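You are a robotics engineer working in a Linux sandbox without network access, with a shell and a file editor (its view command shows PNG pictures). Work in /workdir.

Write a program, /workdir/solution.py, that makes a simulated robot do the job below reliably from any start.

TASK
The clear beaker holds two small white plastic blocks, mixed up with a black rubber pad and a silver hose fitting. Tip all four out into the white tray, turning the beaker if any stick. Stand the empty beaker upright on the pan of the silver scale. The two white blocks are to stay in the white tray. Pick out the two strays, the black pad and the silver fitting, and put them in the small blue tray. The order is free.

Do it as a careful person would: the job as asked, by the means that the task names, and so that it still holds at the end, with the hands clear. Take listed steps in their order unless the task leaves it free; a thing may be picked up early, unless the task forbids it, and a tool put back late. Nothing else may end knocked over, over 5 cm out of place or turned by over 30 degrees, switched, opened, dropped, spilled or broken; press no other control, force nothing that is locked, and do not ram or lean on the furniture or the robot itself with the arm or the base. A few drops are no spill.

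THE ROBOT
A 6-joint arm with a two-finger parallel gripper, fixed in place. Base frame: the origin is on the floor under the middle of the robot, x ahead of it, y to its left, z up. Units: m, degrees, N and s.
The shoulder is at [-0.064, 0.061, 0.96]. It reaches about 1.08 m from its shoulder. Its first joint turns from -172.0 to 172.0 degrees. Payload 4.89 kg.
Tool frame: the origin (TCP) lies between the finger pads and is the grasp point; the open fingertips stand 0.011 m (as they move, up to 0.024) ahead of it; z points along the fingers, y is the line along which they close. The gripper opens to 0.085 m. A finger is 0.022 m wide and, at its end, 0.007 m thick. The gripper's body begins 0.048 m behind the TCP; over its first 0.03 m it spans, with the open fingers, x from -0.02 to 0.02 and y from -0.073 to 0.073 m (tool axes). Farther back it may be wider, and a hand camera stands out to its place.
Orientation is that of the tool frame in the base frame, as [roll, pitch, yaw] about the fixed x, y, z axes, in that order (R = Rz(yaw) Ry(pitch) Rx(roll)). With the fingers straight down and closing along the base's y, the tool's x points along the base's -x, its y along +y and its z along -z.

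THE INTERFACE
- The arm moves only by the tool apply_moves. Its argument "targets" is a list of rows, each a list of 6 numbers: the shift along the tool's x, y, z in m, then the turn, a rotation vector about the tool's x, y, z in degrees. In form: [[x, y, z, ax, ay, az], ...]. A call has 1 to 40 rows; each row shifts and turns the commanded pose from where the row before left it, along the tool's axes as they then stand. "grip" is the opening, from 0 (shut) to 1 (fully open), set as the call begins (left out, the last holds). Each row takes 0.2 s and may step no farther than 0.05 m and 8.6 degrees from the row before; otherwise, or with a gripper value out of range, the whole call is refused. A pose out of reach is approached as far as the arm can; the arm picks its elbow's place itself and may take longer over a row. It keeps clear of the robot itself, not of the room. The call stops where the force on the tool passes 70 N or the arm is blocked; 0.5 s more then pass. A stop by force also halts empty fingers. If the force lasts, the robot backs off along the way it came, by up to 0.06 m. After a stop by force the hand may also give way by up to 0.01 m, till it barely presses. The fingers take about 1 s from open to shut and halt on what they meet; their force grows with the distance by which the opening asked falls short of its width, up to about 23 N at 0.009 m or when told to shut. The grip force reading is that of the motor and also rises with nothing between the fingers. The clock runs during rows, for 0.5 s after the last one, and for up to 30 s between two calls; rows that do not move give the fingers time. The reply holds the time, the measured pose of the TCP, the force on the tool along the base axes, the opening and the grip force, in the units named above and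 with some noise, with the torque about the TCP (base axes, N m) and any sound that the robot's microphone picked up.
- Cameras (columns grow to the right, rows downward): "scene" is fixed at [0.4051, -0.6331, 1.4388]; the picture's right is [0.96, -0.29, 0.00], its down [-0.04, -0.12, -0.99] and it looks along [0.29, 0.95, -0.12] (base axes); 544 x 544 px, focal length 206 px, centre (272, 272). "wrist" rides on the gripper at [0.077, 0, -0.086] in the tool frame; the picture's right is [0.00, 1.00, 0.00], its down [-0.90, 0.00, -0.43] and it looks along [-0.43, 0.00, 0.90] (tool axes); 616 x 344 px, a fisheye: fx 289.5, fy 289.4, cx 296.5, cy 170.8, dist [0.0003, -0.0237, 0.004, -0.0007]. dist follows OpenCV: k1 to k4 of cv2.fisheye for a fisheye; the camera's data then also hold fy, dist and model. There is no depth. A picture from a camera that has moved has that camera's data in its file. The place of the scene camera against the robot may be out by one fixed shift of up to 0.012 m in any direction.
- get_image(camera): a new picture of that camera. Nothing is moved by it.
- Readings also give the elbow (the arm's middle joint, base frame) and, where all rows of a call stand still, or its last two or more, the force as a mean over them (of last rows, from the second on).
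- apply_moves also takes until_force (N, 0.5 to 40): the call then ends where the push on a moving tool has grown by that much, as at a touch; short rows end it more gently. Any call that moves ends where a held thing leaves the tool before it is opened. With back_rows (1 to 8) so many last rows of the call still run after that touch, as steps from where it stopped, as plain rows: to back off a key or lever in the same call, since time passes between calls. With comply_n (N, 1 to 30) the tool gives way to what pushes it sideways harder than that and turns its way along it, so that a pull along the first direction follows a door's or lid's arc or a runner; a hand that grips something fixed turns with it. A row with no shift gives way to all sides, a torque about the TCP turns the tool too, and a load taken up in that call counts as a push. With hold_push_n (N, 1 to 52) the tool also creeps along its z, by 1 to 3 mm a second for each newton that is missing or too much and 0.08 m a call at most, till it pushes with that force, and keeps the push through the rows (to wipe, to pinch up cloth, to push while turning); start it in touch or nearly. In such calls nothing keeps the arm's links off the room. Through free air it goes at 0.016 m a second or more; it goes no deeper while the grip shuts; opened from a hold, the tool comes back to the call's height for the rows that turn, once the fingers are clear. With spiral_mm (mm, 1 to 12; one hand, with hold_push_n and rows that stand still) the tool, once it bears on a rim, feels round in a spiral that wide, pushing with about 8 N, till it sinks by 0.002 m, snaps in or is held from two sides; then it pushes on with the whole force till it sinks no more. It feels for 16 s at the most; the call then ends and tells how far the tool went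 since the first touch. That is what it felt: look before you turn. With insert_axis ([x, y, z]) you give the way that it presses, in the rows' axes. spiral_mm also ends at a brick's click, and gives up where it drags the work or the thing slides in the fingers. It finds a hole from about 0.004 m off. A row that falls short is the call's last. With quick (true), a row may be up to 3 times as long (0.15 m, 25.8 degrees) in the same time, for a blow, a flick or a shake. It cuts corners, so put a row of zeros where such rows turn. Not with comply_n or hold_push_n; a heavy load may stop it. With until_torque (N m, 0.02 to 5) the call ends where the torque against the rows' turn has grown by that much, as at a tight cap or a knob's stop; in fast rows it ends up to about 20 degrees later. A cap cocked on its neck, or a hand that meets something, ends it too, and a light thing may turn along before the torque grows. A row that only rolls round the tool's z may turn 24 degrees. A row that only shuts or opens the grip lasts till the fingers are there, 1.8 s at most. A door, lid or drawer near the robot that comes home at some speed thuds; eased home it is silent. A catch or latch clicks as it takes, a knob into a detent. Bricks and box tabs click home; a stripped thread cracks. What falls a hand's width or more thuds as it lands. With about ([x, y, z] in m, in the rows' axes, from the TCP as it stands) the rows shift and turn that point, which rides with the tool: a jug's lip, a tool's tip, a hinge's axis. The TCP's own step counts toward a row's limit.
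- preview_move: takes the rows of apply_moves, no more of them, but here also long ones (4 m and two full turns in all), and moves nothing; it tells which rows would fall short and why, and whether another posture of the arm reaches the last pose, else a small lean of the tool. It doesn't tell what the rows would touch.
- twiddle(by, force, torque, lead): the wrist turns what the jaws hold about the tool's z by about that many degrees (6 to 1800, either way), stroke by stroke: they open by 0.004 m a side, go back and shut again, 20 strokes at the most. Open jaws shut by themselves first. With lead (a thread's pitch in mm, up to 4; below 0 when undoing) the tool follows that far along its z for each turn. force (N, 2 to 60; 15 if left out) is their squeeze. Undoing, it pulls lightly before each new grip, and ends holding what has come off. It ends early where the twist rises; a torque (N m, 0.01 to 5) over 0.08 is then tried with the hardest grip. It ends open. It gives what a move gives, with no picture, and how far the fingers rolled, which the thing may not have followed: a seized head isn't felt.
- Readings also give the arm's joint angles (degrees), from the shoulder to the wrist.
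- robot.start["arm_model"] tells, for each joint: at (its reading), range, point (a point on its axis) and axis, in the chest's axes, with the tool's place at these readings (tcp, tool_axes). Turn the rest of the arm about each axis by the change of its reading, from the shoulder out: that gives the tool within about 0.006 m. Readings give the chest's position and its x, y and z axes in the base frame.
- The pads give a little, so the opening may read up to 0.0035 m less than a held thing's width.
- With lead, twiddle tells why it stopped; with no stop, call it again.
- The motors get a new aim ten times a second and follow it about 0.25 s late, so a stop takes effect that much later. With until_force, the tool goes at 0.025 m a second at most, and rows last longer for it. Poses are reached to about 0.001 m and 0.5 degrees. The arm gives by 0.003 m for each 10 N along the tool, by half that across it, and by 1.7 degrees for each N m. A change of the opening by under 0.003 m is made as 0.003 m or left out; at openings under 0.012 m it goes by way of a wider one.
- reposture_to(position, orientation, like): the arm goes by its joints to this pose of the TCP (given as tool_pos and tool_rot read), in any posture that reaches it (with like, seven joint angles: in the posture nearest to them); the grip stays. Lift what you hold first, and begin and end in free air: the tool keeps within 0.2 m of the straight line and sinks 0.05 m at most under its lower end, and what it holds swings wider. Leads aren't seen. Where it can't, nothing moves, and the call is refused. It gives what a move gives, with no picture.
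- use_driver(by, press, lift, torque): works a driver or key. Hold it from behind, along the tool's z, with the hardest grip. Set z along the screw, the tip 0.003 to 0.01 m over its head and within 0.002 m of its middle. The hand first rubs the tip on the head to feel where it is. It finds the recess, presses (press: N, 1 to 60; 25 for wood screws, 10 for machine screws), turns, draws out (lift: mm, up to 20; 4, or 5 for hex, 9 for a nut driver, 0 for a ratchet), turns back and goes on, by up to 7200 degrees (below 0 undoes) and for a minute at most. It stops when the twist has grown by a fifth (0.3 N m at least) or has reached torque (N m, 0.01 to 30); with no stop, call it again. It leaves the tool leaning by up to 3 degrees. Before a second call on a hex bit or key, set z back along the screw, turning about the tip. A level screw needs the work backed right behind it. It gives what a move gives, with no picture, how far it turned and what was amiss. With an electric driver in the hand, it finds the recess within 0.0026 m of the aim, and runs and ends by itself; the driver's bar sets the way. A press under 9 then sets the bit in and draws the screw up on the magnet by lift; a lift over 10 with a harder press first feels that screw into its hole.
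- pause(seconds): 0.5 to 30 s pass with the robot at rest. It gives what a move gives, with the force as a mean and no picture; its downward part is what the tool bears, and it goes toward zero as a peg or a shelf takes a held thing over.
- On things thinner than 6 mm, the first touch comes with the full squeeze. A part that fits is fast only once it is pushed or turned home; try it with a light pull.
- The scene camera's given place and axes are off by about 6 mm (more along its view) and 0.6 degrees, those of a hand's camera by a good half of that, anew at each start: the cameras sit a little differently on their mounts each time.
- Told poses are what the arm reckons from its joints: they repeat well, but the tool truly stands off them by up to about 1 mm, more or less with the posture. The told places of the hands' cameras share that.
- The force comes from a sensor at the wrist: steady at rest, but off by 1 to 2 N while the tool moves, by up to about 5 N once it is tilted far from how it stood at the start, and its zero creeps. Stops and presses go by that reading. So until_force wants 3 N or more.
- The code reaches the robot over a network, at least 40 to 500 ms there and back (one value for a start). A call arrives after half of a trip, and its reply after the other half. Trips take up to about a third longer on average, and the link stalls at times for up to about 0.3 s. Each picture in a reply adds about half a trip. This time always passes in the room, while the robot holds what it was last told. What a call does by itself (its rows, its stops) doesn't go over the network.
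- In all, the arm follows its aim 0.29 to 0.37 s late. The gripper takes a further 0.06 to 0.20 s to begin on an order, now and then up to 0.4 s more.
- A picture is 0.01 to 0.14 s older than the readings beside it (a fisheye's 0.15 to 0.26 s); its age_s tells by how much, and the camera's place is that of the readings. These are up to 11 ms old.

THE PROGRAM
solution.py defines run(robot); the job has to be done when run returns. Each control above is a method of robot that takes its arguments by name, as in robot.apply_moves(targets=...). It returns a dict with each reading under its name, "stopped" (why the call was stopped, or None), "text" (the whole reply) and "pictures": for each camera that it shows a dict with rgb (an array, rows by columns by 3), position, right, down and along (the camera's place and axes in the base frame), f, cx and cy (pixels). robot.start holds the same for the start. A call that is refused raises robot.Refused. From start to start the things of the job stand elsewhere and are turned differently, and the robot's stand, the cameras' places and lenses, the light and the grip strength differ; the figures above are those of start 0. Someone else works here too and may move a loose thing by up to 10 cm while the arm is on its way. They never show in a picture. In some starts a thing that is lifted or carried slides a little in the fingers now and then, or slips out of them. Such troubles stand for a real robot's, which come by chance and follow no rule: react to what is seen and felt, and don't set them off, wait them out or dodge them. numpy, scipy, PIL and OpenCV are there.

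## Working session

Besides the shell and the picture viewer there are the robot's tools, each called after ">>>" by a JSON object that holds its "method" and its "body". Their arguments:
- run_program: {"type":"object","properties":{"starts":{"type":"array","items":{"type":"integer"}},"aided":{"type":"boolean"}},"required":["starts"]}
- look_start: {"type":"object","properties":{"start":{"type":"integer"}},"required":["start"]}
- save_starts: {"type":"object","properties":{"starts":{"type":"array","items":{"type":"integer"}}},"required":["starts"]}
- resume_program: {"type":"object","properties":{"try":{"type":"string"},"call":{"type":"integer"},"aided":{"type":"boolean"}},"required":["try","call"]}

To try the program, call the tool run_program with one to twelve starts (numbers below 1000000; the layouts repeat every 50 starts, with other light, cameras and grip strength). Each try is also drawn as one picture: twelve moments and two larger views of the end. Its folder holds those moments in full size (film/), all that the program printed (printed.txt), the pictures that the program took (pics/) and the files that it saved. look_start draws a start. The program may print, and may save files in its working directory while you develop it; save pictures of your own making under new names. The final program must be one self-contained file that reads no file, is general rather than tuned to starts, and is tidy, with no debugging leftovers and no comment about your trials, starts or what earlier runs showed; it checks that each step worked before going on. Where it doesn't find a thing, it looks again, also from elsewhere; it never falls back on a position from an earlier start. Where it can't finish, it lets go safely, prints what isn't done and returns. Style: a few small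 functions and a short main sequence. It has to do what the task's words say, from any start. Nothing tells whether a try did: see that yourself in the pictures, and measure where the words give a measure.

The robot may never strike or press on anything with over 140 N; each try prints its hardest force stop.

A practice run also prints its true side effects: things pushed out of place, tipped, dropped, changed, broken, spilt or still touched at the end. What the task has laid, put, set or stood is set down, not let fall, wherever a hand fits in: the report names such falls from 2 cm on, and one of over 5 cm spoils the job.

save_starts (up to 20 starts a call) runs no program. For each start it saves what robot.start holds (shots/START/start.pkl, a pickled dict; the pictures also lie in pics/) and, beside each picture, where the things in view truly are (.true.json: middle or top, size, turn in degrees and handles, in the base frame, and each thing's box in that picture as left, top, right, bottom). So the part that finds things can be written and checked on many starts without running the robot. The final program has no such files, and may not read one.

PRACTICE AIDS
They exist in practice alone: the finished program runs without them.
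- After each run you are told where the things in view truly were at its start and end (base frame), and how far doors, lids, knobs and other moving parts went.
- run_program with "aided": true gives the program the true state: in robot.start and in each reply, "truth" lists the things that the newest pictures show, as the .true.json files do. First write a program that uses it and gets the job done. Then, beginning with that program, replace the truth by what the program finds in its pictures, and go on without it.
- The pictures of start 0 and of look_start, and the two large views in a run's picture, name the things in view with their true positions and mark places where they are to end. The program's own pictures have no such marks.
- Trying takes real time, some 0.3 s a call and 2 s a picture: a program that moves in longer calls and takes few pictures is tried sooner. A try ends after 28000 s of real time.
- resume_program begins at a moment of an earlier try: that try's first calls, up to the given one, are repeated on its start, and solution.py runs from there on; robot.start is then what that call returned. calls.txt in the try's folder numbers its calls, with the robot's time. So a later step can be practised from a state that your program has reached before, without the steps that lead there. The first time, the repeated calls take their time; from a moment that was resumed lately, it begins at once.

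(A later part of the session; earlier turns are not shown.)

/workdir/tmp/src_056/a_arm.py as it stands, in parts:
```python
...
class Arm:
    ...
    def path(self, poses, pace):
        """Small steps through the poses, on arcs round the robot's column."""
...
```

```bash
cd /workdir; md5sum solution.py; tail -22 solution.py
```

```text
094d32b6b30ac5bc6bd4f329fabd5ee9  solution.py
    if len(look_into_tray(arm, eye, BLOCKS)[1]) < 2:
        raise Trouble("a block does not show in the white tray")


def run(robot):
    arm = Arm(robot)
    eye = Eye(arm)
    steps = [("tip the beaker out", pour),
             ("stand it on the scale", weigh),
             ("get all four parts into the white tray", pour_rest),
             ("move the strays to the blue tray", sort_strays),
             ("leave the beaker on the pan", weigh),
             ("leave the two blocks in the white tray", check_blocks)]
    try:
        while steps:
            steps[0][1](arm, eye)
            steps.pop(0)
    except (Trouble, robot.Refused) as trouble:
        print(f"Stopped, because {trouble}. Not done:", "; ".join(name for name, _ in steps))
    with suppress(Trouble, robot.Refused):
        let_go(arm, eye)
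        arm.go(raised(arm.pose, 0.1))
```

>>> {"method": "run_program", "body": {"starts": [40,41,42,43,44,45,46,47,48,49]}}

```text
start 40: the program ran to its end; ended at 336 s after 139 calls; force stops 0; side effects: none; picture: runs/057_start40/film.png
truly, at the start (base frame, m): lab beaker middle [0.753, 0.251, 0.847], turned 71.0 degrees; weighing tray middle [0.825, 0.029, 0.817], turned -102.0 degrees; bench scale pan top [0.701, 0.541, 0.818], turned -45.0 degrees; weighing tray top [0.825, 0.029, 0.804], turned -102.0 degrees; spacer tray middle [1.039, -0.206, 0.807], turned -42.0 degrees
truly, at the end (base frame, m): lab beaker middle [0.699, 0.537, 0.865], turned 91.0 degrees; weighing tray middle [0.825, 0.029, 0.817], turned -102.0 degrees; bench scale pan top [0.701, 0.541, 0.818], turned -45.0 degrees; guide block middle [0.788, 0.023, 0.809], turned 65.0 degrees; weighing tray top [0.825, 0.029, 0.804], turned -102.0 degrees; guide block middle [0.871, 0.035, 0.813], turned -170.0 degrees; spare clamp pad middle [1.024, -0.22, 0.809], turned -68.0 degrees; spacer tray middle [1.035, -0.206, 0.807], turned -42.0 degrees; hose fitting middle [1.049, -0.19, 0.811], turned -90.0 degrees; reset button middle [0.99, 0.148, 0.86], slid to -0.0 (shut 0.0, open 0.004); mode dial middle [0.955, 0.219, 0.864], turned to 0.0 degrees (shut 0.0, open 120.0); start button middle [1.031, 0.107, 0.86], slid to -0.0 (shut 0.0, open 0.004); tester power switch middle [0.907, 0.267, 0.864], turned to 60.0 degrees (shut 0.0, open 60.0); emergency stop button middle [1.071, 0.159, 0.878], slid to 0.0 (shut 0.0, open 0.008); print button middle [0.849, 0.364, 0.89], slid to -0.0 (shut 0.0, open 0.004); printer switch middle [0.814, 0.411, 0.895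], turned to 60.0 degrees (shut 0.0, open 60.0)
truly, parts that move: emergency stop button slides from 0 (shut) to 8 (open) mm: 0 at the start, 0 to 0 on the way, 0 at the end; mode dial turns from 0 (shut) to 120 (open) degrees: 0 at the start, 0 to 0 on the way, 0 at the end; start button slides from 0 (shut) to 4 (open) mm: -0 at the start, -0 to -0 on the way, -0 at the end; reset button slides from 0 (shut) to 4 (open) mm: -0 at the start, -0 to -0 on the way, -0 at the end; tester power switch turns from 0 (shut) to 60 (open) degrees: 60 at the start, 60 to 60 on the way, 60 at the end; print button slides from 0 (shut) to 4 (open) mm: -0 at the start, -0 to -0 on the way, -0 at the end; printer switch turns from 0 (shut) to 60 (open) degrees: 60 at the start, 60 to 60 on the way, 60 at the end; bench scale tare button slides from 0 (shut) to 2 (open) mm: -0 at the start, -0 to -0 on the way, -0 at the end

start 41: the program ran to its end; ended at 389 s after 152 calls; force stops 0; side effects: none; picture: runs/057_start41/film.png
truly, at the start (base frame, m): lab beaker middle [0.558, 0.226, 0.847], turned 101.0 degrees; weighing tray middle [0.695, -0.03, 0.817], turned -43.0 degrees; bench scale pan top [0.508, 0.592, 0.818], turned -45.0 degrees; guide block middle [0.566, 0.216, 0.809], turned 101.0 degrees; weighing tray top [0.695, -0.03, 0.804], turned -43.0 degrees; spacer tray middle [0.832, -0.1, 0.807], turned -61.0 degrees; hose fitting middle [0.563, 0.241, 0.815], turned 101.0 degrees; print button middle [0.708, 0.364, 0.89], slid to -0.0 (shut 0.0, open 0.004)
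truly, at the end (base frame, m): lab beaker middle [0.506, 0.587, 0.865], turned 141.0 degrees; weighing tray middle [0.695, -0.031, 0.817], turned -43.0 degrees; bench scale pan top [0.508, 0.592, 0.818], turned -45.0 degrees; guide block middle [0.69, -0.001, 0.812], turned -8.0 degrees; weighing tray top [0.695, -0.031, 0.804], turned -43.0 degrees; guide block middle [0.686, -0.076, 0.809], turned 25.0 degrees; spare clamp pad middle [0.816, -0.112, 0.809], turned 80.0 degrees; spacer tray middle [0.831, -0.1, 0.807], turned -61.0 degrees; hose fitting middle [0.852, -0.091, 0.811], turned 94.0 degrees; reset button middle [0.849, 0.148, 0.86], slid to -0.0 (shut 0.0, open 0.004); start button middle [0.89, 0.107, 0.86], slid to -0.0 (shut 0.0, open 0.004); mode dial middle [0.813, 0.219, 0.864], turned to 0.0 degrees (shut 0.0, open 120.0); tester power switch middle [0.765, 0.267, 0.864], turned to 60.0 degrees (shut 0.0, open 60.0); emergency stop button middle [0.93, 0.159, 0.878], slid to 0.0 (shut 0.0, open 0.008); print button middle [0.708, 0.364, 0.89], slid to -0.0 (shut 0.0, open 0.004)
truly, parts that move: print button slides from 0 (shut) to 4 (open) mm: -0 at the start, -0 to -0 on the way, -0 at the end; bench scale tare button slides from 0 (shut) to 2 (open) mm: -0 at the start, -0 to -0 on the way, -0 at the end; printer switch turns from 0 (shut) to 60 (open) degrees: 60 at the start, 60 to 60 on the way, 60 at the end; emergency stop button slides from 0 (shut) to 8 (open) mm: 0 at the start, 0 to 0 on the way, 0 at the end; tester power switch turns from 0 (shut) to 60 (open) degrees: 60 at the start, 60 to 60 on the way, 60 at the end; start button slides from 0 (shut) to 4 (open) mm: -0 at the start, -0 to -0 on the way, -0 at the end; reset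 button slides from 0 (shut) to 4 (open) mm: -0 at the start, -0 to -0 on the way, -0 at the end; mode dial turns from 0 (shut) to 120 (open) degrees: 0 at the start, 0 to 0 on the way, 0 at the end

start 42: the program ran to its end; ended at 526 s after 200 calls; force stops 0; side effects: none; picture: runs/057_start42/film.png
truly, at the start (base frame, m): lab beaker middle [0.469, 0.303, 0.847], turned -127.0 degrees; weighing tray middle [0.612, 0.1, 0.817], turned 117.0 degrees; bench scale pan top [0.502, 0.598, 0.818], turned -45.0 degrees; guide block middle [0.471, 0.315, 0.809], turned -127.0 degrees; weighing tray top [0.612, 0.1, 0.804], turned 117.0 degrees; guide block middle [0.484, 0.294, 0.809], turned -127.0 degrees; spacer tray middle [0.825, -0.081, 0.807], turned -169.0 degrees; printer switch middle [0.672, 0.411, 0.895], turned to 60.0 degrees (shut 0.0, open 60.0); print button middle [0.708, 0.364, 0.89], slid to -0.0 (shut 0.0, open 0.004); bench scale tare button middle [0.467, 0.486, 0.819], slid to -0.0 (shut 0.0, open 0.002)
truly, at the end (base frame, m): lab beaker middle [0.501, 0.597, 0.865], turned -90.0 degrees; weighing tray middle [0.612, 0.1, 0.817], turned 117.0 degrees; bench scale pan top [0.502, 0.598, 0.818], turned -45.0 degrees; guide block middle [0.623, 0.141, 0.809], turned -125.0 degrees; weighing tray top [0.612, 0.1, 0.804], turned 117.0 degrees; guide block middle [0.591, 0.058, 0.812], turned -125.0 degrees; spare clamp pad middle [0.823, -0.063, 0.809], turned 117.0 degrees; spacer tray middle [0.824, -0.085, 0.807], turned -168.0 degrees; hose fitting middle [0.832, -0.105, 0.811], turned -179.0 degrees; tester power switch middle [0.765, 0.267, 0.864], turned to 60.0 degrees (shut 0.0, open 60.0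); mode dial middle [0.813, 0.219, 0.864], turned to 0.0 degrees (shut 0.0, open 120.0); reset button middle [0.849, 0.148, 0.86], slid to -0.0 (shut 0.0, open 0.004); print button middle [0.708, 0.364, 0.89], slid to -0.0 (shut 0.0, open 0.004); start button middle [0.89, 0.107, 0.86], slid to -0.0 (shut 0.0, open 0.004); printer switch middle [0.672, 0.411, 0.895], turned to 60.0 degrees (shut 0.0, open 60.0); emergency stop button middle [0.93, 0.159, 0.878], slid to 0.0 (shut 0.0, open 0.008)
truly, parts that move: printer switch turns from 0 (shut) to 60 (open) degrees: 60 at the start, 60 to 60 on the way, 60 at the end; print button slides from 0 (shut) to 4 (open) mm: -0 at the start, -0 to -0 on the way, -0 at the end; bench scale tare button slides from 0 (shut) to 2 (open) mm: -0 at the start, -0 to -0 on the way, -0 at the end; emergency stop button slides from 0 (shut) to 8 (open) mm: 0 at the start, 0 to 0 on the way, 0 at the end; tester power switch turns from 0 (shut) to 60 (open) degrees: 60 at the start, 60 to 60 on the way, 60 at the end; start button slides from 0 (shut) to 4 (open) mm: -0 at the start, -0 to -0 on the way, -0 at the end; reset button slides from 0 (shut) to 4 (open) mm: -0 at the start, -0 to -0 on the way, -0 at the end; mode dial turns from 0 (shut) to 120 (open) degrees: 0 at the start, 0 to 0 on the way, 0 at the end

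start 43: the program ran to its end; ended at 355 s after 138 calls; force stops 0; side effects: none; picture: runs/057_start43/film.png
truly, at the start (base frame, m): lab beaker middle [0.455, 0.367, 0.847], turned -31.0 degrees; weighing tray middle [0.58, 0.071, 0.817], turned -126.0 degrees; bench scale pan top [0.436, 0.62, 0.818], turned -45.0 degrees; weighing tray top [0.58, 0.071, 0.804], turned -126.0 degrees; spacer tray middle [0.884, -0.205, 0.807], turned -16.0 degrees; reset button middle [0.778, 0.219, 0.86], slid to -0.0 (shut 0.0, open 0.004); start button middle [0.819, 0.178, 0.86], slid to -0.0 (shut 0.0, open 0.004); mode dial middle [0.742, 0.29, 0.864], turned to 0.0 degrees (shut 0.0, open 120.0); tester power switch middle [0.694, 0.338, 0.864], turned to 60.0 degrees (shut 0.0, open 60.0); emergency stop button middle [0.859, 0.23, 0.878], slid to 0.0 (shut 0.0, open 0.008)
truly, at the end (base frame, m): lab beaker middle [0.434, 0.621, 0.865], turned -1.0 degrees; weighing tray middle [0.581, 0.07, 0.817], turned -126.0 degrees; bench scale pan top [0.436, 0.62, 0.818], turned -45.0 degrees; guide block middle [0.556, 0.106, 0.809], turned -155.0 degrees; weighing tray top [0.581, 0.07, 0.804], turned -126.0 degrees; guide block middle [0.585, 0.012, 0.809], turned -63.0 degrees; spare clamp pad middle [0.889, -0.188, 0.809], turned 82.0 degrees; spacer tray middle [0.883, -0.209, 0.807], turned -15.0 degrees; hose fitting middle [0.879, -0.227, 0.811], turned 174.0 degrees; reset button middle [0.778, 0.219, 0.86], slid to -0.0 (shut 0.0, open 0.004); start button middle [0.819, 0.178, 0.86], slid to -0.0 (shut 0.0, open 0.004); mode dial middle [0.742, 0.29, 0.864], turned to 0.0 degrees (shut 0.0, open 120.0); tester power switch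 middle [0.694, 0.338, 0.864], turned to 60.0 degrees (shut 0.0, open 60.0); emergency stop button middle [0.859, 0.23, 0.878], slid to 0.0 (shut 0.0, open 0.008); print button middle [0.637, 0.435, 0.89], slid to -0.0 (shut 0.0, open 0.004)
truly, parts that move: reset button slides from 0 (shut) to 4 (open) mm: -0 at the start, -0 to -0 on the way, -0 at the end; start button slides from 0 (shut) to 4 (open) mm: -0 at the start, -0 to -0 on the way, -0 at the end; mode dial turns from 0 (shut) to 120 (open) degrees: 0 at the start, 0 to 0 on the way, 0 at the end; tester power switch turns from 0 (shut) to 60 (open) degrees: 60 at the start, 60 to 60 on the way, 60 at the end; emergency stop button slides from 0 (shut) to 8 (open) mm: 0 at the start, 0 to 0 on the way, 0 at the end; bench scale tare button slides from 0 (shut) to 2 (open) mm: -0 at the start, -0 to -0 on the way, -0 at the end; printer switch turns from 0 (shut) to 60 (open) degrees: 60 at the start, 60 to 60 on the way, 60 at the end; print button slides from 0 (shut) to 4 (open) mm: -0 at the start, -0 to -0 on the way, -0 at the end

start 44: the program ran to its end; ended at 353 s after 142 calls; force stops 0; side effects: none; picture: runs/057_start44/film.png
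truly, at the start (base frame, m): lab beaker middle [0.65, 0.046, 0.847], turned 106.0 degrees; weighing tray middle [0.829, -0.153, 0.817], turned -11.0 degrees; bench scale pan top [0.581, 0.52, 0.818], turned -45.0 degrees; weighing tray top [0.829, -0.153, 0.804], turned -11.0 degrees; spacer tray middle [0.986, -0.227, 0.807], turned -170.0 degrees
truly, at the end (base frame, m): lab beaker middle [0.582, 0.515, 0.865], turned 147.0 degrees; weighing tray middle [0.829, -0.153, 0.817], turned -11.0 degrees; bench scale pan top [0.581, 0.52, 0.818], turned -45.0 degrees; guide block middle [0.837, -0.136, 0.812], turned -8.0 degrees; weighing tray top [0.829, -0.153, 0.804], turned -11.0 degrees; guide block middle [0.814, -0.132, 0.812], turned 64.0 degrees; spare clamp pad middle [0.994, -0.248, 0.809], turned -146.0 degrees; spacer tray middle [0.986, -0.227, 0.807], turned -170.0 degrees; hose fitting middle [0.985, -0.206, 0.811], turned 88.0 degrees; start button middle [0.89, 0.107, 0.86], slid to -0.0 (shut 0.0, open 0.004); reset button middle [0.849, 0.148, 0.86], slid to -0.0 (shut 0.0, open 0.004); plug-in relay middle [1.025, -0.028, 0.81], turned 135.0 degrees; emergency stop button middle [0.93, 0.159, 0.878], slid to 0.0 (shut 0.0, open 0.008); relay tray middle [1.054, -0.035, 0.809], turned 135.0 degrees; plug-in relay middle [1.082, -0.042, 0.81], turned 135.0 degrees; mode dial middle [0.813, 0.219, 0.864], turned to 0.0 degrees (shut 0.0, open 120.0)
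truly, parts that move: printer switch turns from 0 (shut) to 60 (open) degrees: 60 at the start, 60 to 60 on the way, 60 at the end; print button slides from 0 (shut) to 4 (open) mm: -0 at the start, -0 to -0 on the way, -0 at the end; bench scale tare button slides from 0 (shut) to 2 (open) mm: -0 at the start, -0 to -0 on the way, -0 at the end; reset button slides from 0 (shut) to 4 (open) mm: -0 at the start, -0 to -0 on the way, -0 at the end; emergency stop button slides from 0 (shut) to 8 (open) mm: 0 at the start, 0 to 0 on the way, 0 at the end; start button slides from 0 (shut) to 4 (open) mm: -0 at the start, -0 to -0 on the way, -0 at the end; mode dial turns from 0 (shut) to 120 (open) degrees: 0 at the start, 0 to 0 on the way, 0 at the end; alcohol dispenser dish slides from 0 (shut) to 12 (open) mm: -0 at the start, -0 to -0 on the way, -0 at the end

start 45: the program ran to its end; ended at 391 s after 174 calls; force stops 0; side effects: none; picture: runs/057_start45/film.png
truly, at the start (base frame, m): lab beaker middle [0.705, 0.22, 0.847], turned 167.0 degrees; weighing tray middle [0.778, 0.061, 0.817], turned -70.0 degrees; bench scale pan top [0.569, 0.541, 0.818], turned -45.0 degrees; weighing tray top [0.778, 0.061, 0.804], turned -70.0 degrees; spacer tray middle [0.904, -0.06, 0.807], turned -140.0 degrees
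truly, at the end (base frame, m): lab beaker middle [0.567, 0.543, 0.865], turned -166.0 degrees; weighing tray middle [0.778, 0.061, 0.817], turned -70.0 degrees; bench scale pan top [0.569, 0.541, 0.818], turned -45.0 degrees; guide block middle [0.731, 0.091, 0.813], turned -22.0 degrees; weighing tray top [0.778, 0.061, 0.804], turned -70.0 degrees; guide block middle [0.795, 0.048, 0.813], turned 158.0 degrees; spare clamp pad middle [0.92, -0.078, 0.819], turned -9.0 degrees; spacer tray middle [0.905, -0.06, 0.807], turned -140.0 degrees; hose fitting middle [0.899, -0.045, 0.815], turned -111.0 degrees; reset button middle [0.919, 0.148, 0.86], slid to -0.0 (shut 0.0, open 0.004); mode dial middle [0.884, 0.219, 0.864], turned to 0.0 degrees (shut 0.0, open 120.0); start button middle [0.96, 0.107, 0.86], slid to -0.0 (shut 0.0, open 0.004); tester power switch middle [0.836, 0.267, 0.864], turned to 60.0 degrees (shut 0.0, open 60.0); emergency stop button middle [1.001, 0.159, 0.878], slid to 0.0 (shut 0.0, open 0.008); print button middle [0.779, 0.364, 0.89], slid to -0.0 (shut 0.0, open 0.004); printer switch middle [0.743, 0.411, 0.895], turned to 60.0 degrees (shut 0.0, open 60.0)
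truly, parts that move: bench scale tare button slides from 0 (shut) to 2 (open) mm: -0 at the start, -0 to -0 on the way, -0 at the end; emergency stop button slides from 0 (shut) to 8 (open) mm: 0 at the start, 0 to 0 on the way, 0 at the end; mode dial turns from 0 (shut) to 120 (open) degrees: 0 at the start, 0 to 0 on the way, 0 at the end; tester power switch turns from 0 (shut) to 60 (open) degrees: 60 at the start, 60 to 60 on the way, 60 at the end; start button slides from 0 (shut) to 4 (open) mm: -0 at the start, -0 to -0 on the way, -0 at the end; reset button slides from 0 (shut) to 4 (open) mm: -0 at the start, -0 to -0 on the way, -0 at the end; printer switch turns from 0 (shut) to 60 (open) degrees: 60 at the start, 60 to 60 on the way, 60 at the end; print button slides from 0 (shut) to 4 (open) mm: -0 at the start, -0 to -0 on the way, -0 at the end

start 46: the program ran to its end; ended at 443 s after 161 calls; force stops 0; side effects: none; picture: runs/057_start46/film.png
truly, at the start (base frame, m): lab beaker middle [0.717, 0.026, 0.847], turned -56.0 degrees; weighing tray middle [0.791, 0.125, 0.817], turned -44.0 degrees; bench scale pan top [0.629, 0.542, 0.818], turned -45.0 degrees; weighing tray top [0.791, 0.125, 0.804], turned -44.0 degrees; spacer tray middle [0.842, -0.18, 0.807], turned -39.0 degrees; tester power switch middle [0.836, 0.267, 0.864], turned to 60.0 degrees (shut 0.0, open 60.0); print button middle [0.779, 0.364, 0.89], slid to -0.0 (shut 0.0, open 0.004); mode dial middle [0.884, 0.219, 0.864], turned to 0.0 degrees (shut 0.0, open 120.0); printer switch middle [0.743, 0.411, 0.895], turned to 60.0 degrees (shut 0.0, open 60.0); reset button middle [0.919, 0.148, 0.86], slid to -0.0 (shut 0.0, open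 0.004)
truly, at the end (base frame, m): lab beaker middle [0.628, 0.54, 0.865], turned -17.0 degrees; weighing tray middle [0.791, 0.125, 0.817], turned -44.0 degrees; bench scale pan top [0.629, 0.542, 0.818], turned -45.0 degrees; guide block middle [0.795, 0.18, 0.813], turned 67.0 degrees; weighing tray top [0.791, 0.125, 0.804], turned -44.0 degrees; guide block middle [0.812, 0.161, 0.812], turned -33.0 degrees; spare clamp pad middle [0.832, -0.196, 0.819], turned 22.0 degrees; spacer tray middle [0.842, -0.18, 0.807], turned -39.0 degrees; hose fitting middle [0.853, -0.163, 0.811], turned 89.0 degrees; mode dial middle [0.884, 0.219, 0.864], turned to 0.0 degrees (shut 0.0, open 120.0); tester power switch middle [0.836, 0.267, 0.864], turned to 60.0 degrees (shut 0.0, open 60.0); reset button middle [0.919, 0.148, 0.86], slid to -0.0 (shut 0.0, open 0.004); start button middle [0.96, 0.107, 0.86], slid to -0.0 (shut 0.0, open 0.004); print button middle [0.779, 0.364, 0.89], slid to -0.0 (shut 0.0, open 0.004); emergency stop button middle [1.001, 0.159, 0.878], slid to 0.0 (shut 0.0, open 0.008); printer switch middle [0.743, 0.411, 0.895], turned to 60.0 degrees (shut 0.0, open 60.0)
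truly, parts that move: tester power switch turns from 0 (shut) to 60 (open) degrees: 60 at the start, 60 to 60 on the way, 60 at the end; print button slides from 0 (shut) to 4 (open) mm: -0 at the start, -0 to -0 on the way, -0 at the end; mode dial turns from 0 (shut) to 120 (open) degrees: 0 at the start, 0 to 0 on the way, 0 at the end; printer switch turns from 0 (shut) to 60 (open) degrees: 60 at the start, 60 to 60 on the way, 60 at the end; reset button slides from 0 (shut) to 4 (open) mm: -0 at the start, -0 to -0 on the way, -0 at the end; emergency stop button slides from 0 (shut) to 8 (open) mm: 0 at the start, 0 to 0 on the way, 0 at the end; start button slides from 0 (shut) to 4 (open) mm: -0 at the start, -0 to -0 on the way, -0 at the end; bench scale tare button slides from 0 (shut) to 2 (open) mm: -0 at the start, -0 to -0 on the way, -0 at the end

start 47: the program ran to its end; ended at 351 s after 137 calls; force stops 0; side effects: none; picture: runs/057_start47/film.png
truly, at the start (base frame, m): lab beaker middle [0.348, 0.264, 0.847], turned -34.0 degrees; weighing tray middle [0.677, 0.003, 0.817], turned -53.0 degrees; bench scale pan top [0.48, 0.523, 0.818], turned -45.0 degrees; weighing tray top [0.677, 0.003, 0.804], turned -53.0 degrees; spacer tray middle [0.907, -0.129, 0.807], turned 162.0 degrees; bench scale tare button middle [0.445, 0.41, 0.819], slid to -0.0 (shut 0.0, open 0.002); parts bin middle [-0.127, 0.75, 1.093], turned 135.0 degrees
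truly, at the end (base frame, m): lab beaker middle [0.478, 0.518, 0.865], turned 21.0 degrees; weighing tray middle [0.677, 0.003, 0.817], turned -53.0 degrees; bench scale pan top [0.48, 0.523, 0.818], turned -45.0 degrees; guide block middle [0.68, -0.011, 0.809], turned -83.0 degrees; weighing tray top [0.677, 0.003, 0.804], turned -53.0 degrees; guide block middle [0.701, -0.038, 0.812], turned -77.0 degrees; spare clamp pad middle [0.903, -0.148, 0.809], turned 38.0 degrees; spacer tray middle [0.907, -0.128, 0.807], turned 162.0 degrees; hose fitting middle [0.919, -0.103, 0.811], turned -86.0 degrees; reset button middle [0.849, 0.148, 0.86], slid to -0.0 (shut 0.0, open 0.004); start button middle [0.89, 0.107, 0.86], slid to -0.0 (shut 0.0, open 0.004); mode dial middle [0.813, 0.219, 0.864], turned to 0.0 degrees (shut 0.0, open 120.0); tester power switch middle [0.765, 0.267, 0.864], turned to 60.0 degrees (shut 0.0, open 60.0); emergency stop button middle [0.93, 0.159, 0.878], slid to 0.0 (shut 0.0, open 0.008); print button middle [0.708, 0.364, 0.89], slid to -0.0 (shut 0.0, open 0.004)
truly, parts that move: bench scale tare button slides from 0 (shut) to 2 (open) mm: -0 at the start, -0 to -0 on the way, -0 at the end; printer switch turns from 0 (shut) to 60 (open) degrees: 60 at the start, 60 to 60 on the way, 60 at the end; print button slides from 0 (shut) to 4 (open) mm: -0 at the start, -0 to -0 on the way, -0 at the end; emergency stop button slides from 0 (shut) to 8 (open) mm: 0 at the start, 0 to 0 on the way, 0 at the end; tester power switch turns from 0 (shut) to 60 (open) degrees: 60 at the start, 60 to 60 on the way, 60 at the end; start button slides from 0 (shut) to 4 (open) mm: -0 at the start, -0 to -0 on the way, -0 at the end; reset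 button slides from 0 (shut) to 4 (open) mm: -0 at the start, -0 to -0 on the way, -0 at the end; mode dial turns from 0 (shut) to 120 (open) degrees: 0 at the start, 0 to 0 on the way, 0 at the end

start 48: the program ran to its end; ended at 368 s after 137 calls; force stops 0; side effects: none; picture: runs/057_start48/film.png
truly, at the start (base frame, m): lab beaker middle [0.493, 0.208, 0.847], turned 97.0 degrees; weighing tray middle [0.695, 0.07, 0.817], turned 129.0 degrees; bench scale pan top [0.622, 0.593, 0.818], turned -45.0 degrees; guide block middle [0.5, 0.198, 0.809], turned 97.0 degrees; weighing tray top [0.695, 0.07, 0.804], turned 129.0 degrees; spacer tray middle [1.08, -0.17, 0.807], turned 57.0 degrees; hose fitting middle [0.499, 0.223, 0.815], turned 97.0 degrees
truly, at the end (base frame, m): lab beaker middle [0.623, 0.59, 0.865], turned 148.0 degrees; weighing tray middle [0.695, 0.07, 0.817], turned 129.0 degrees; bench scale pan top [0.622, 0.593, 0.818], turned -45.0 degrees; guide block middle [0.669, 0.036, 0.809], turned 59.0 degrees; weighing tray top [0.695, 0.07, 0.804], turned 129.0 degrees; guide block middle [0.715, 0.082, 0.809], turned 136.0 degrees; spare clamp pad middle [1.104, -0.18, 0.809], turned -78.0 degrees; spacer tray middle [1.079, -0.171, 0.807], turned 59.0 degrees; hose fitting middle [1.064, -0.159, 0.811], turned 1.0 degrees; tester power switch middle [0.836, 0.267, 0.864], turned to 60.0 degrees (shut 0.0, open 60.0); mode dial middle [0.884, 0.219, 0.864], turned to 0.0 degrees (shut 0.0, open 120.0); reset button middle [0.919, 0.148, 0.86], slid to -0.0 (shut 0.0, open 0.004); print button middle [0.779, 0.364, 0.89], slid to -0.0 (shut 0.0, open 0.004); start button middle [0.96, 0.107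, 0.86], slid to -0.0 (shut 0.0, open 0.004); printer switch middle [0.743, 0.411, 0.895], turned to 60.0 degrees (shut 0.0, open 60.0); emergency stop button middle [1.001, 0.159, 0.878], slid to 0.0 (shut 0.0, open 0.008)
truly, parts that move: emergency stop button slides from 0 (shut) to 8 (open) mm: 0 at the start, 0 to 0 on the way, 0 at the end; start button slides from 0 (shut) to 4 (open) mm: -0 at the start, -0 to -0 on the way, -0 at the end; reset button slides from 0 (shut) to 4 (open) mm: -0 at the start, -0 to -0 on the way, -0 at the end; mode dial turns from 0 (shut) to 120 (open) degrees: 0 at the start, 0 to 0 on the way, 0 at the end; tester power switch turns from 0 (shut) to 60 (open) degrees: 60 at the start, 60 to 60 on the way, 60 at the end; print button slides from 0 (shut) to 4 (open) mm: -0 at the start, -0 to -0 on the way, -0 at the end; printer switch turns from 0 (shut) to 60 (open) degrees: 60 at the start, 60 to 60 on the way, 60 at the end; bench scale tare button slides from 0 (shut) to 2 (open) mm: -0 at the start, -0 to -0 on the way, -0 at the end

start 49: the program ran to its end; ended at 377 s after 137 calls; force stops 0; side effects: none; picture: runs/057_start49/film.png
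truly, at the start (base frame, m): lab beaker middle [0.594, 0.201, 0.847], turned 137.0 degrees; weighing tray middle [0.767, -0.084, 0.817], turned -96.0 degrees; bench scale pan top [0.553, 0.454, 0.818], turned -45.0 degrees; weighing tray top [0.767, -0.084, 0.804], turned -96.0 degrees; spacer tray middle [0.93, -0.257, 0.807], turned 62.0 degrees; bench scale tare button middle [0.518, 0.342, 0.819], slid to -0.0 (shut 0.0, open 0.002)
truly, at the end (base frame, m): lab beaker middle [0.554, 0.45, 0.865], turned 162.0 degrees; weighing tray middle [0.767, -0.084, 0.817], turned -96.0 degrees; bench scale pan top [0.553, 0.454, 0.818], turned -45.0 degrees; guide block middle [0.745, -0.051, 0.809], turned -104.0 degrees; weighing tray top [0.767, -0.084, 0.804], turned -96.0 degrees; guide block middle [0.726, -0.081, 0.809], turned 9.0 degrees; spare clamp pad middle [0.947, -0.269, 0.809], turned -89.0 degrees; spacer tray middle [0.929, -0.26, 0.807], turned 63.0 degrees; hose fitting middle [0.916, -0.251, 0.811], turned 174.0 degrees; reset button middle [0.919, 0.078, 0.86], slid to -0.0 (shut 0.0, open 0.004); start button middle [0.96, 0.037, 0.86], slid to -0.0 (shut 0.0, open 0.004); mode dial middle [0.884, 0.148, 0.864], turned to 0.0 degrees (shut 0.0, open 120.0); tester power switch middle [0.836, 0.197, 0.864], turned to 60.0 degrees (shut 0.0, open 60.0); emergency stop button middle [1.001, 0.088, 0.878], slid to 0.0 (shut 0.0, open 0.008); print button middle [0.779, 0.293, 0.89], slid to -0.0 (shut 0.0, open 0.004)
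truly, parts that move: bench scale tare button slides from 0 (shut) to 2 (open) mm: -0 at the start, -0 to -0 on the way, -0 at the end; printer switch turns from 0 (shut) to 60 (open) degrees: 60 at the start, 60 to 60 on the way, 60 at the end; emergency stop button slides from 0 (shut) to 8 (open) mm: 0 at the start, 0 to 0 on the way, 0 at the end; start button slides from 0 (shut) to 4 (open) mm: -0 at the start, -0 to -0 on the way, -0 at the end; reset button slides from 0 (shut) to 4 (open) mm: -0 at the start, -0 to -0 on the way, -0 at the end; mode dial turns from 0 (shut) to 120 (open) degrees: 0 at the start, 0 to 0 on the way, 0 at the end; tester power switch turns from 0 (shut) to 60 (open) degrees: 60 at the start, 60 to 60 on the way, 60 at the end; print button slides from 0 (shut) to 4 (open) mm: -0 at the start, -0 to -0 on the way, -0 at the end
```

```bash
cd /workdir
python - <<'EOF'
import numpy as np
c=lambda a:np.exp(1j*np.radians(a))
D={40:((.699,.537),(.701,.541),(.825,.029,-102),[(.788,.023),(.871,.035)],(1.035,-.206,-42),[(1.024,-.22),(1.049,-.19)]),
41:((.506,.587),(.508,.592),(.695,-.031,-43),[(.69,-.001),(.686,-.076)],(.831,-.1,-61),[(.816,-.112),(.852,-.091)]),
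42:((.501,.597),(.502,.598),(.612,.1,117),[(.623,.141),(.591,.058)],(.824,-.085,-168),[(.823,-.063),(.832,-.105)]),
43:((.434,.621),(.436,.62),(.581,.07,-126),[(.556,.106),(.585,.012)],(.883,-.209,-15),[(.889,-.188),(.879,-.227)]),
44:((.582,.515),(.581,.52),(.829,-.153,-11),[(.837,-.136),(.814,-.132)],(.986,-.227,-170),[(.994,-.248),(.985,-.206)]),
45:((.567,.543),(.569,.541),(.778,.061,-70),[(.731,.091),(.795,.048)],(.905,-.06,-140),[(.92,-.078),(.899,-.045)]),
46:((.628,.54),(.629,.542),(.791,.125,-44),[(.795,.18),(.812,.161)],(.842,-.18,-39),[(.832,-.196),(.853,-.163)]),
47:((.478,.518),(.48,.523),(.677,.003,-53),[(.68,-.011),(.701,-.038)],(.907,-.128,162),[(.903,-.148),(.919,-.103)]),
48:((.623,.59),(.622,.593),(.695,.07,129),[(.669,.036),(.715,.082)],(1.079,-.171,59),[(1.104,-.18),(1.064,-.159)]),
49:((.554,.45),(.553,.454),(.767,-.084,-96),[(.745,-.051),(.726,-.081)],(.929,-.26,63),[(.947,-.269),(.916,-.251)])}
for k,(b,p,w,bl,u,s) in D.items():
    loc=lambda t,q:(complex(*q)-complex(*t[:2]))/c(t[2])*1000
    B=[loc(w,q) for q in bl];S=[loc(u,q) for q in s]
    ok=all(abs(z.real)<66 and abs(z.imag)<56 for z in B) and all(abs(z.real)<27 and abs(z.imag)<47 for z in S)
    print(k,'beaker off pan middle %.0f mm'%(abs(complex(*b)-complex(*p))*1000),'blocks',np.round(B),'strays',np.round(S),ok)
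EOF
for s in 40 41 42 43 44 45 46 47 48 49; do echo "$s: printed=$(wc -c < runs/057_start$s/printed.txt) pics=$(ls runs/057_start$s/pics/*.png | wc -l)"; done; ls runs/057_start42; head -5 runs/057_start42/calls.txt | cut -c1-250; grep -il 'left the tool\|thud' runs/057_*/calls.txt
```

```text
40 beaker off pan middle 4 mm blocks [ 14.-35.j -15.+44.j] strays [ 1.-18.j -0.+21.j] True
41 beaker off pan middle 5 mm blocks [-24.+19.j  24.-39.j] strays [3.-19.j 2.+23.j] True
42 beaker off pan middle 1 mm blocks [ 32.-28.j -28.+38.j] strays [-4.-22.j -4.+21.j] True
43 beaker off pan middle 2 mm blocks [-14.-41.j  45.+37.j] strays [0.+22.j 1.-18.j] True
44 beaker off pan middle 5 mm blocks [  5.+18.j -19.+18.j] strays [-4.+22.j -3.-21.j] True
45 beaker off pan middle 3 mm blocks [-44.-34.j  18.+12.j] strays [ 0.+23.j -5.-15.j] True
46 beaker off pan middle 2 mm blocks [-35.+42.j -10.+40.j] strays [ 2.-19.j -2.+20.j] True
47 beaker off pan middle 5 mm blocks [13.-6.j 47.-6.j] strays [-2.+20.j -4.-27.j] True
48 beaker off pan middle 3 mm blocks [-10.+42.j  -3.-23.j] strays [5.-26.j 3.+19.j] True
49 beaker off pan middle 4 mm blocks [-31.-25.j   1.-41.j] strays [0.-20.j 2.+16.j] True
40: printed=0 pics=32
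41: printed=0 pics=33
42: printed=0 pics=38
43: printed=0 pics=32
44: printed=0 pics=32
45: printed=0 pics=41
46: printed=0 pics=35
47: printed=0 pics=32
48: printed=0 pics=32
49: printed=0 pics=32
calls.txt
film
film.png
pics
printed.txt
solution.py
1 1.0 s apply_moves
2 4.5 s apply_moves
3 5.5 s apply_moves
4 5.7 s get_image
5 8.1 s apply_moves
```

View /workdir/runs/057_start42/film.png

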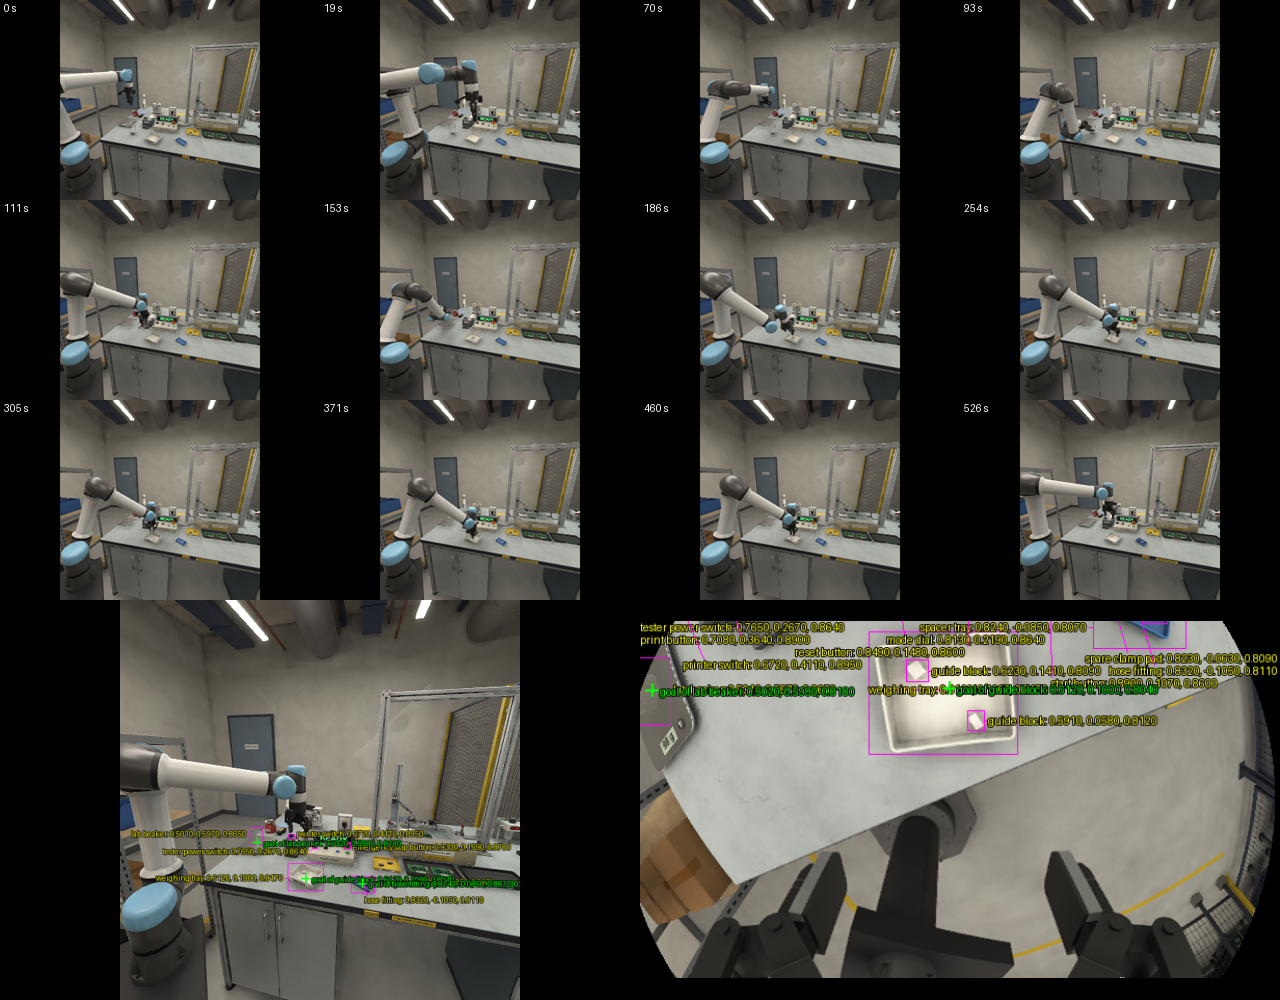

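```bash
cd /workdir && python - <<'EOF'
import glob,cv2,numpy as np,os
def sheet(s,lo,hi,out,cols=4,crop=None):
    fs=sorted(glob.glob(f'runs/057_start{s}/pics/*wrist.png'))[lo:hi];ims=[]
    for f in fs:
        im=cv2.imread(f)[:260,130:490].copy()
        cv2.putText(im,f'{s}:{os.path.basename(f)[:3]}',(3,16),0,.55,(0,255,255),2);ims.append(im)
    while len(ims)%cols: ims.append(np.zeros_like(ims[0]))
    cv2.imwrite(out,np.vstack([np.hstack(ims[i:i+cols]) for i in range(0,len(ims),cols)]))
sheet(42,20,36,'tmp/s42.jpg');sheet(45,11,39,'tmp/s45.jpg',5);sheet(46,20,32,'tmp/s46.jpg');sheet(41,20,32,'tmp/s41.jpg')
EOF
```

```text
(no output)
```

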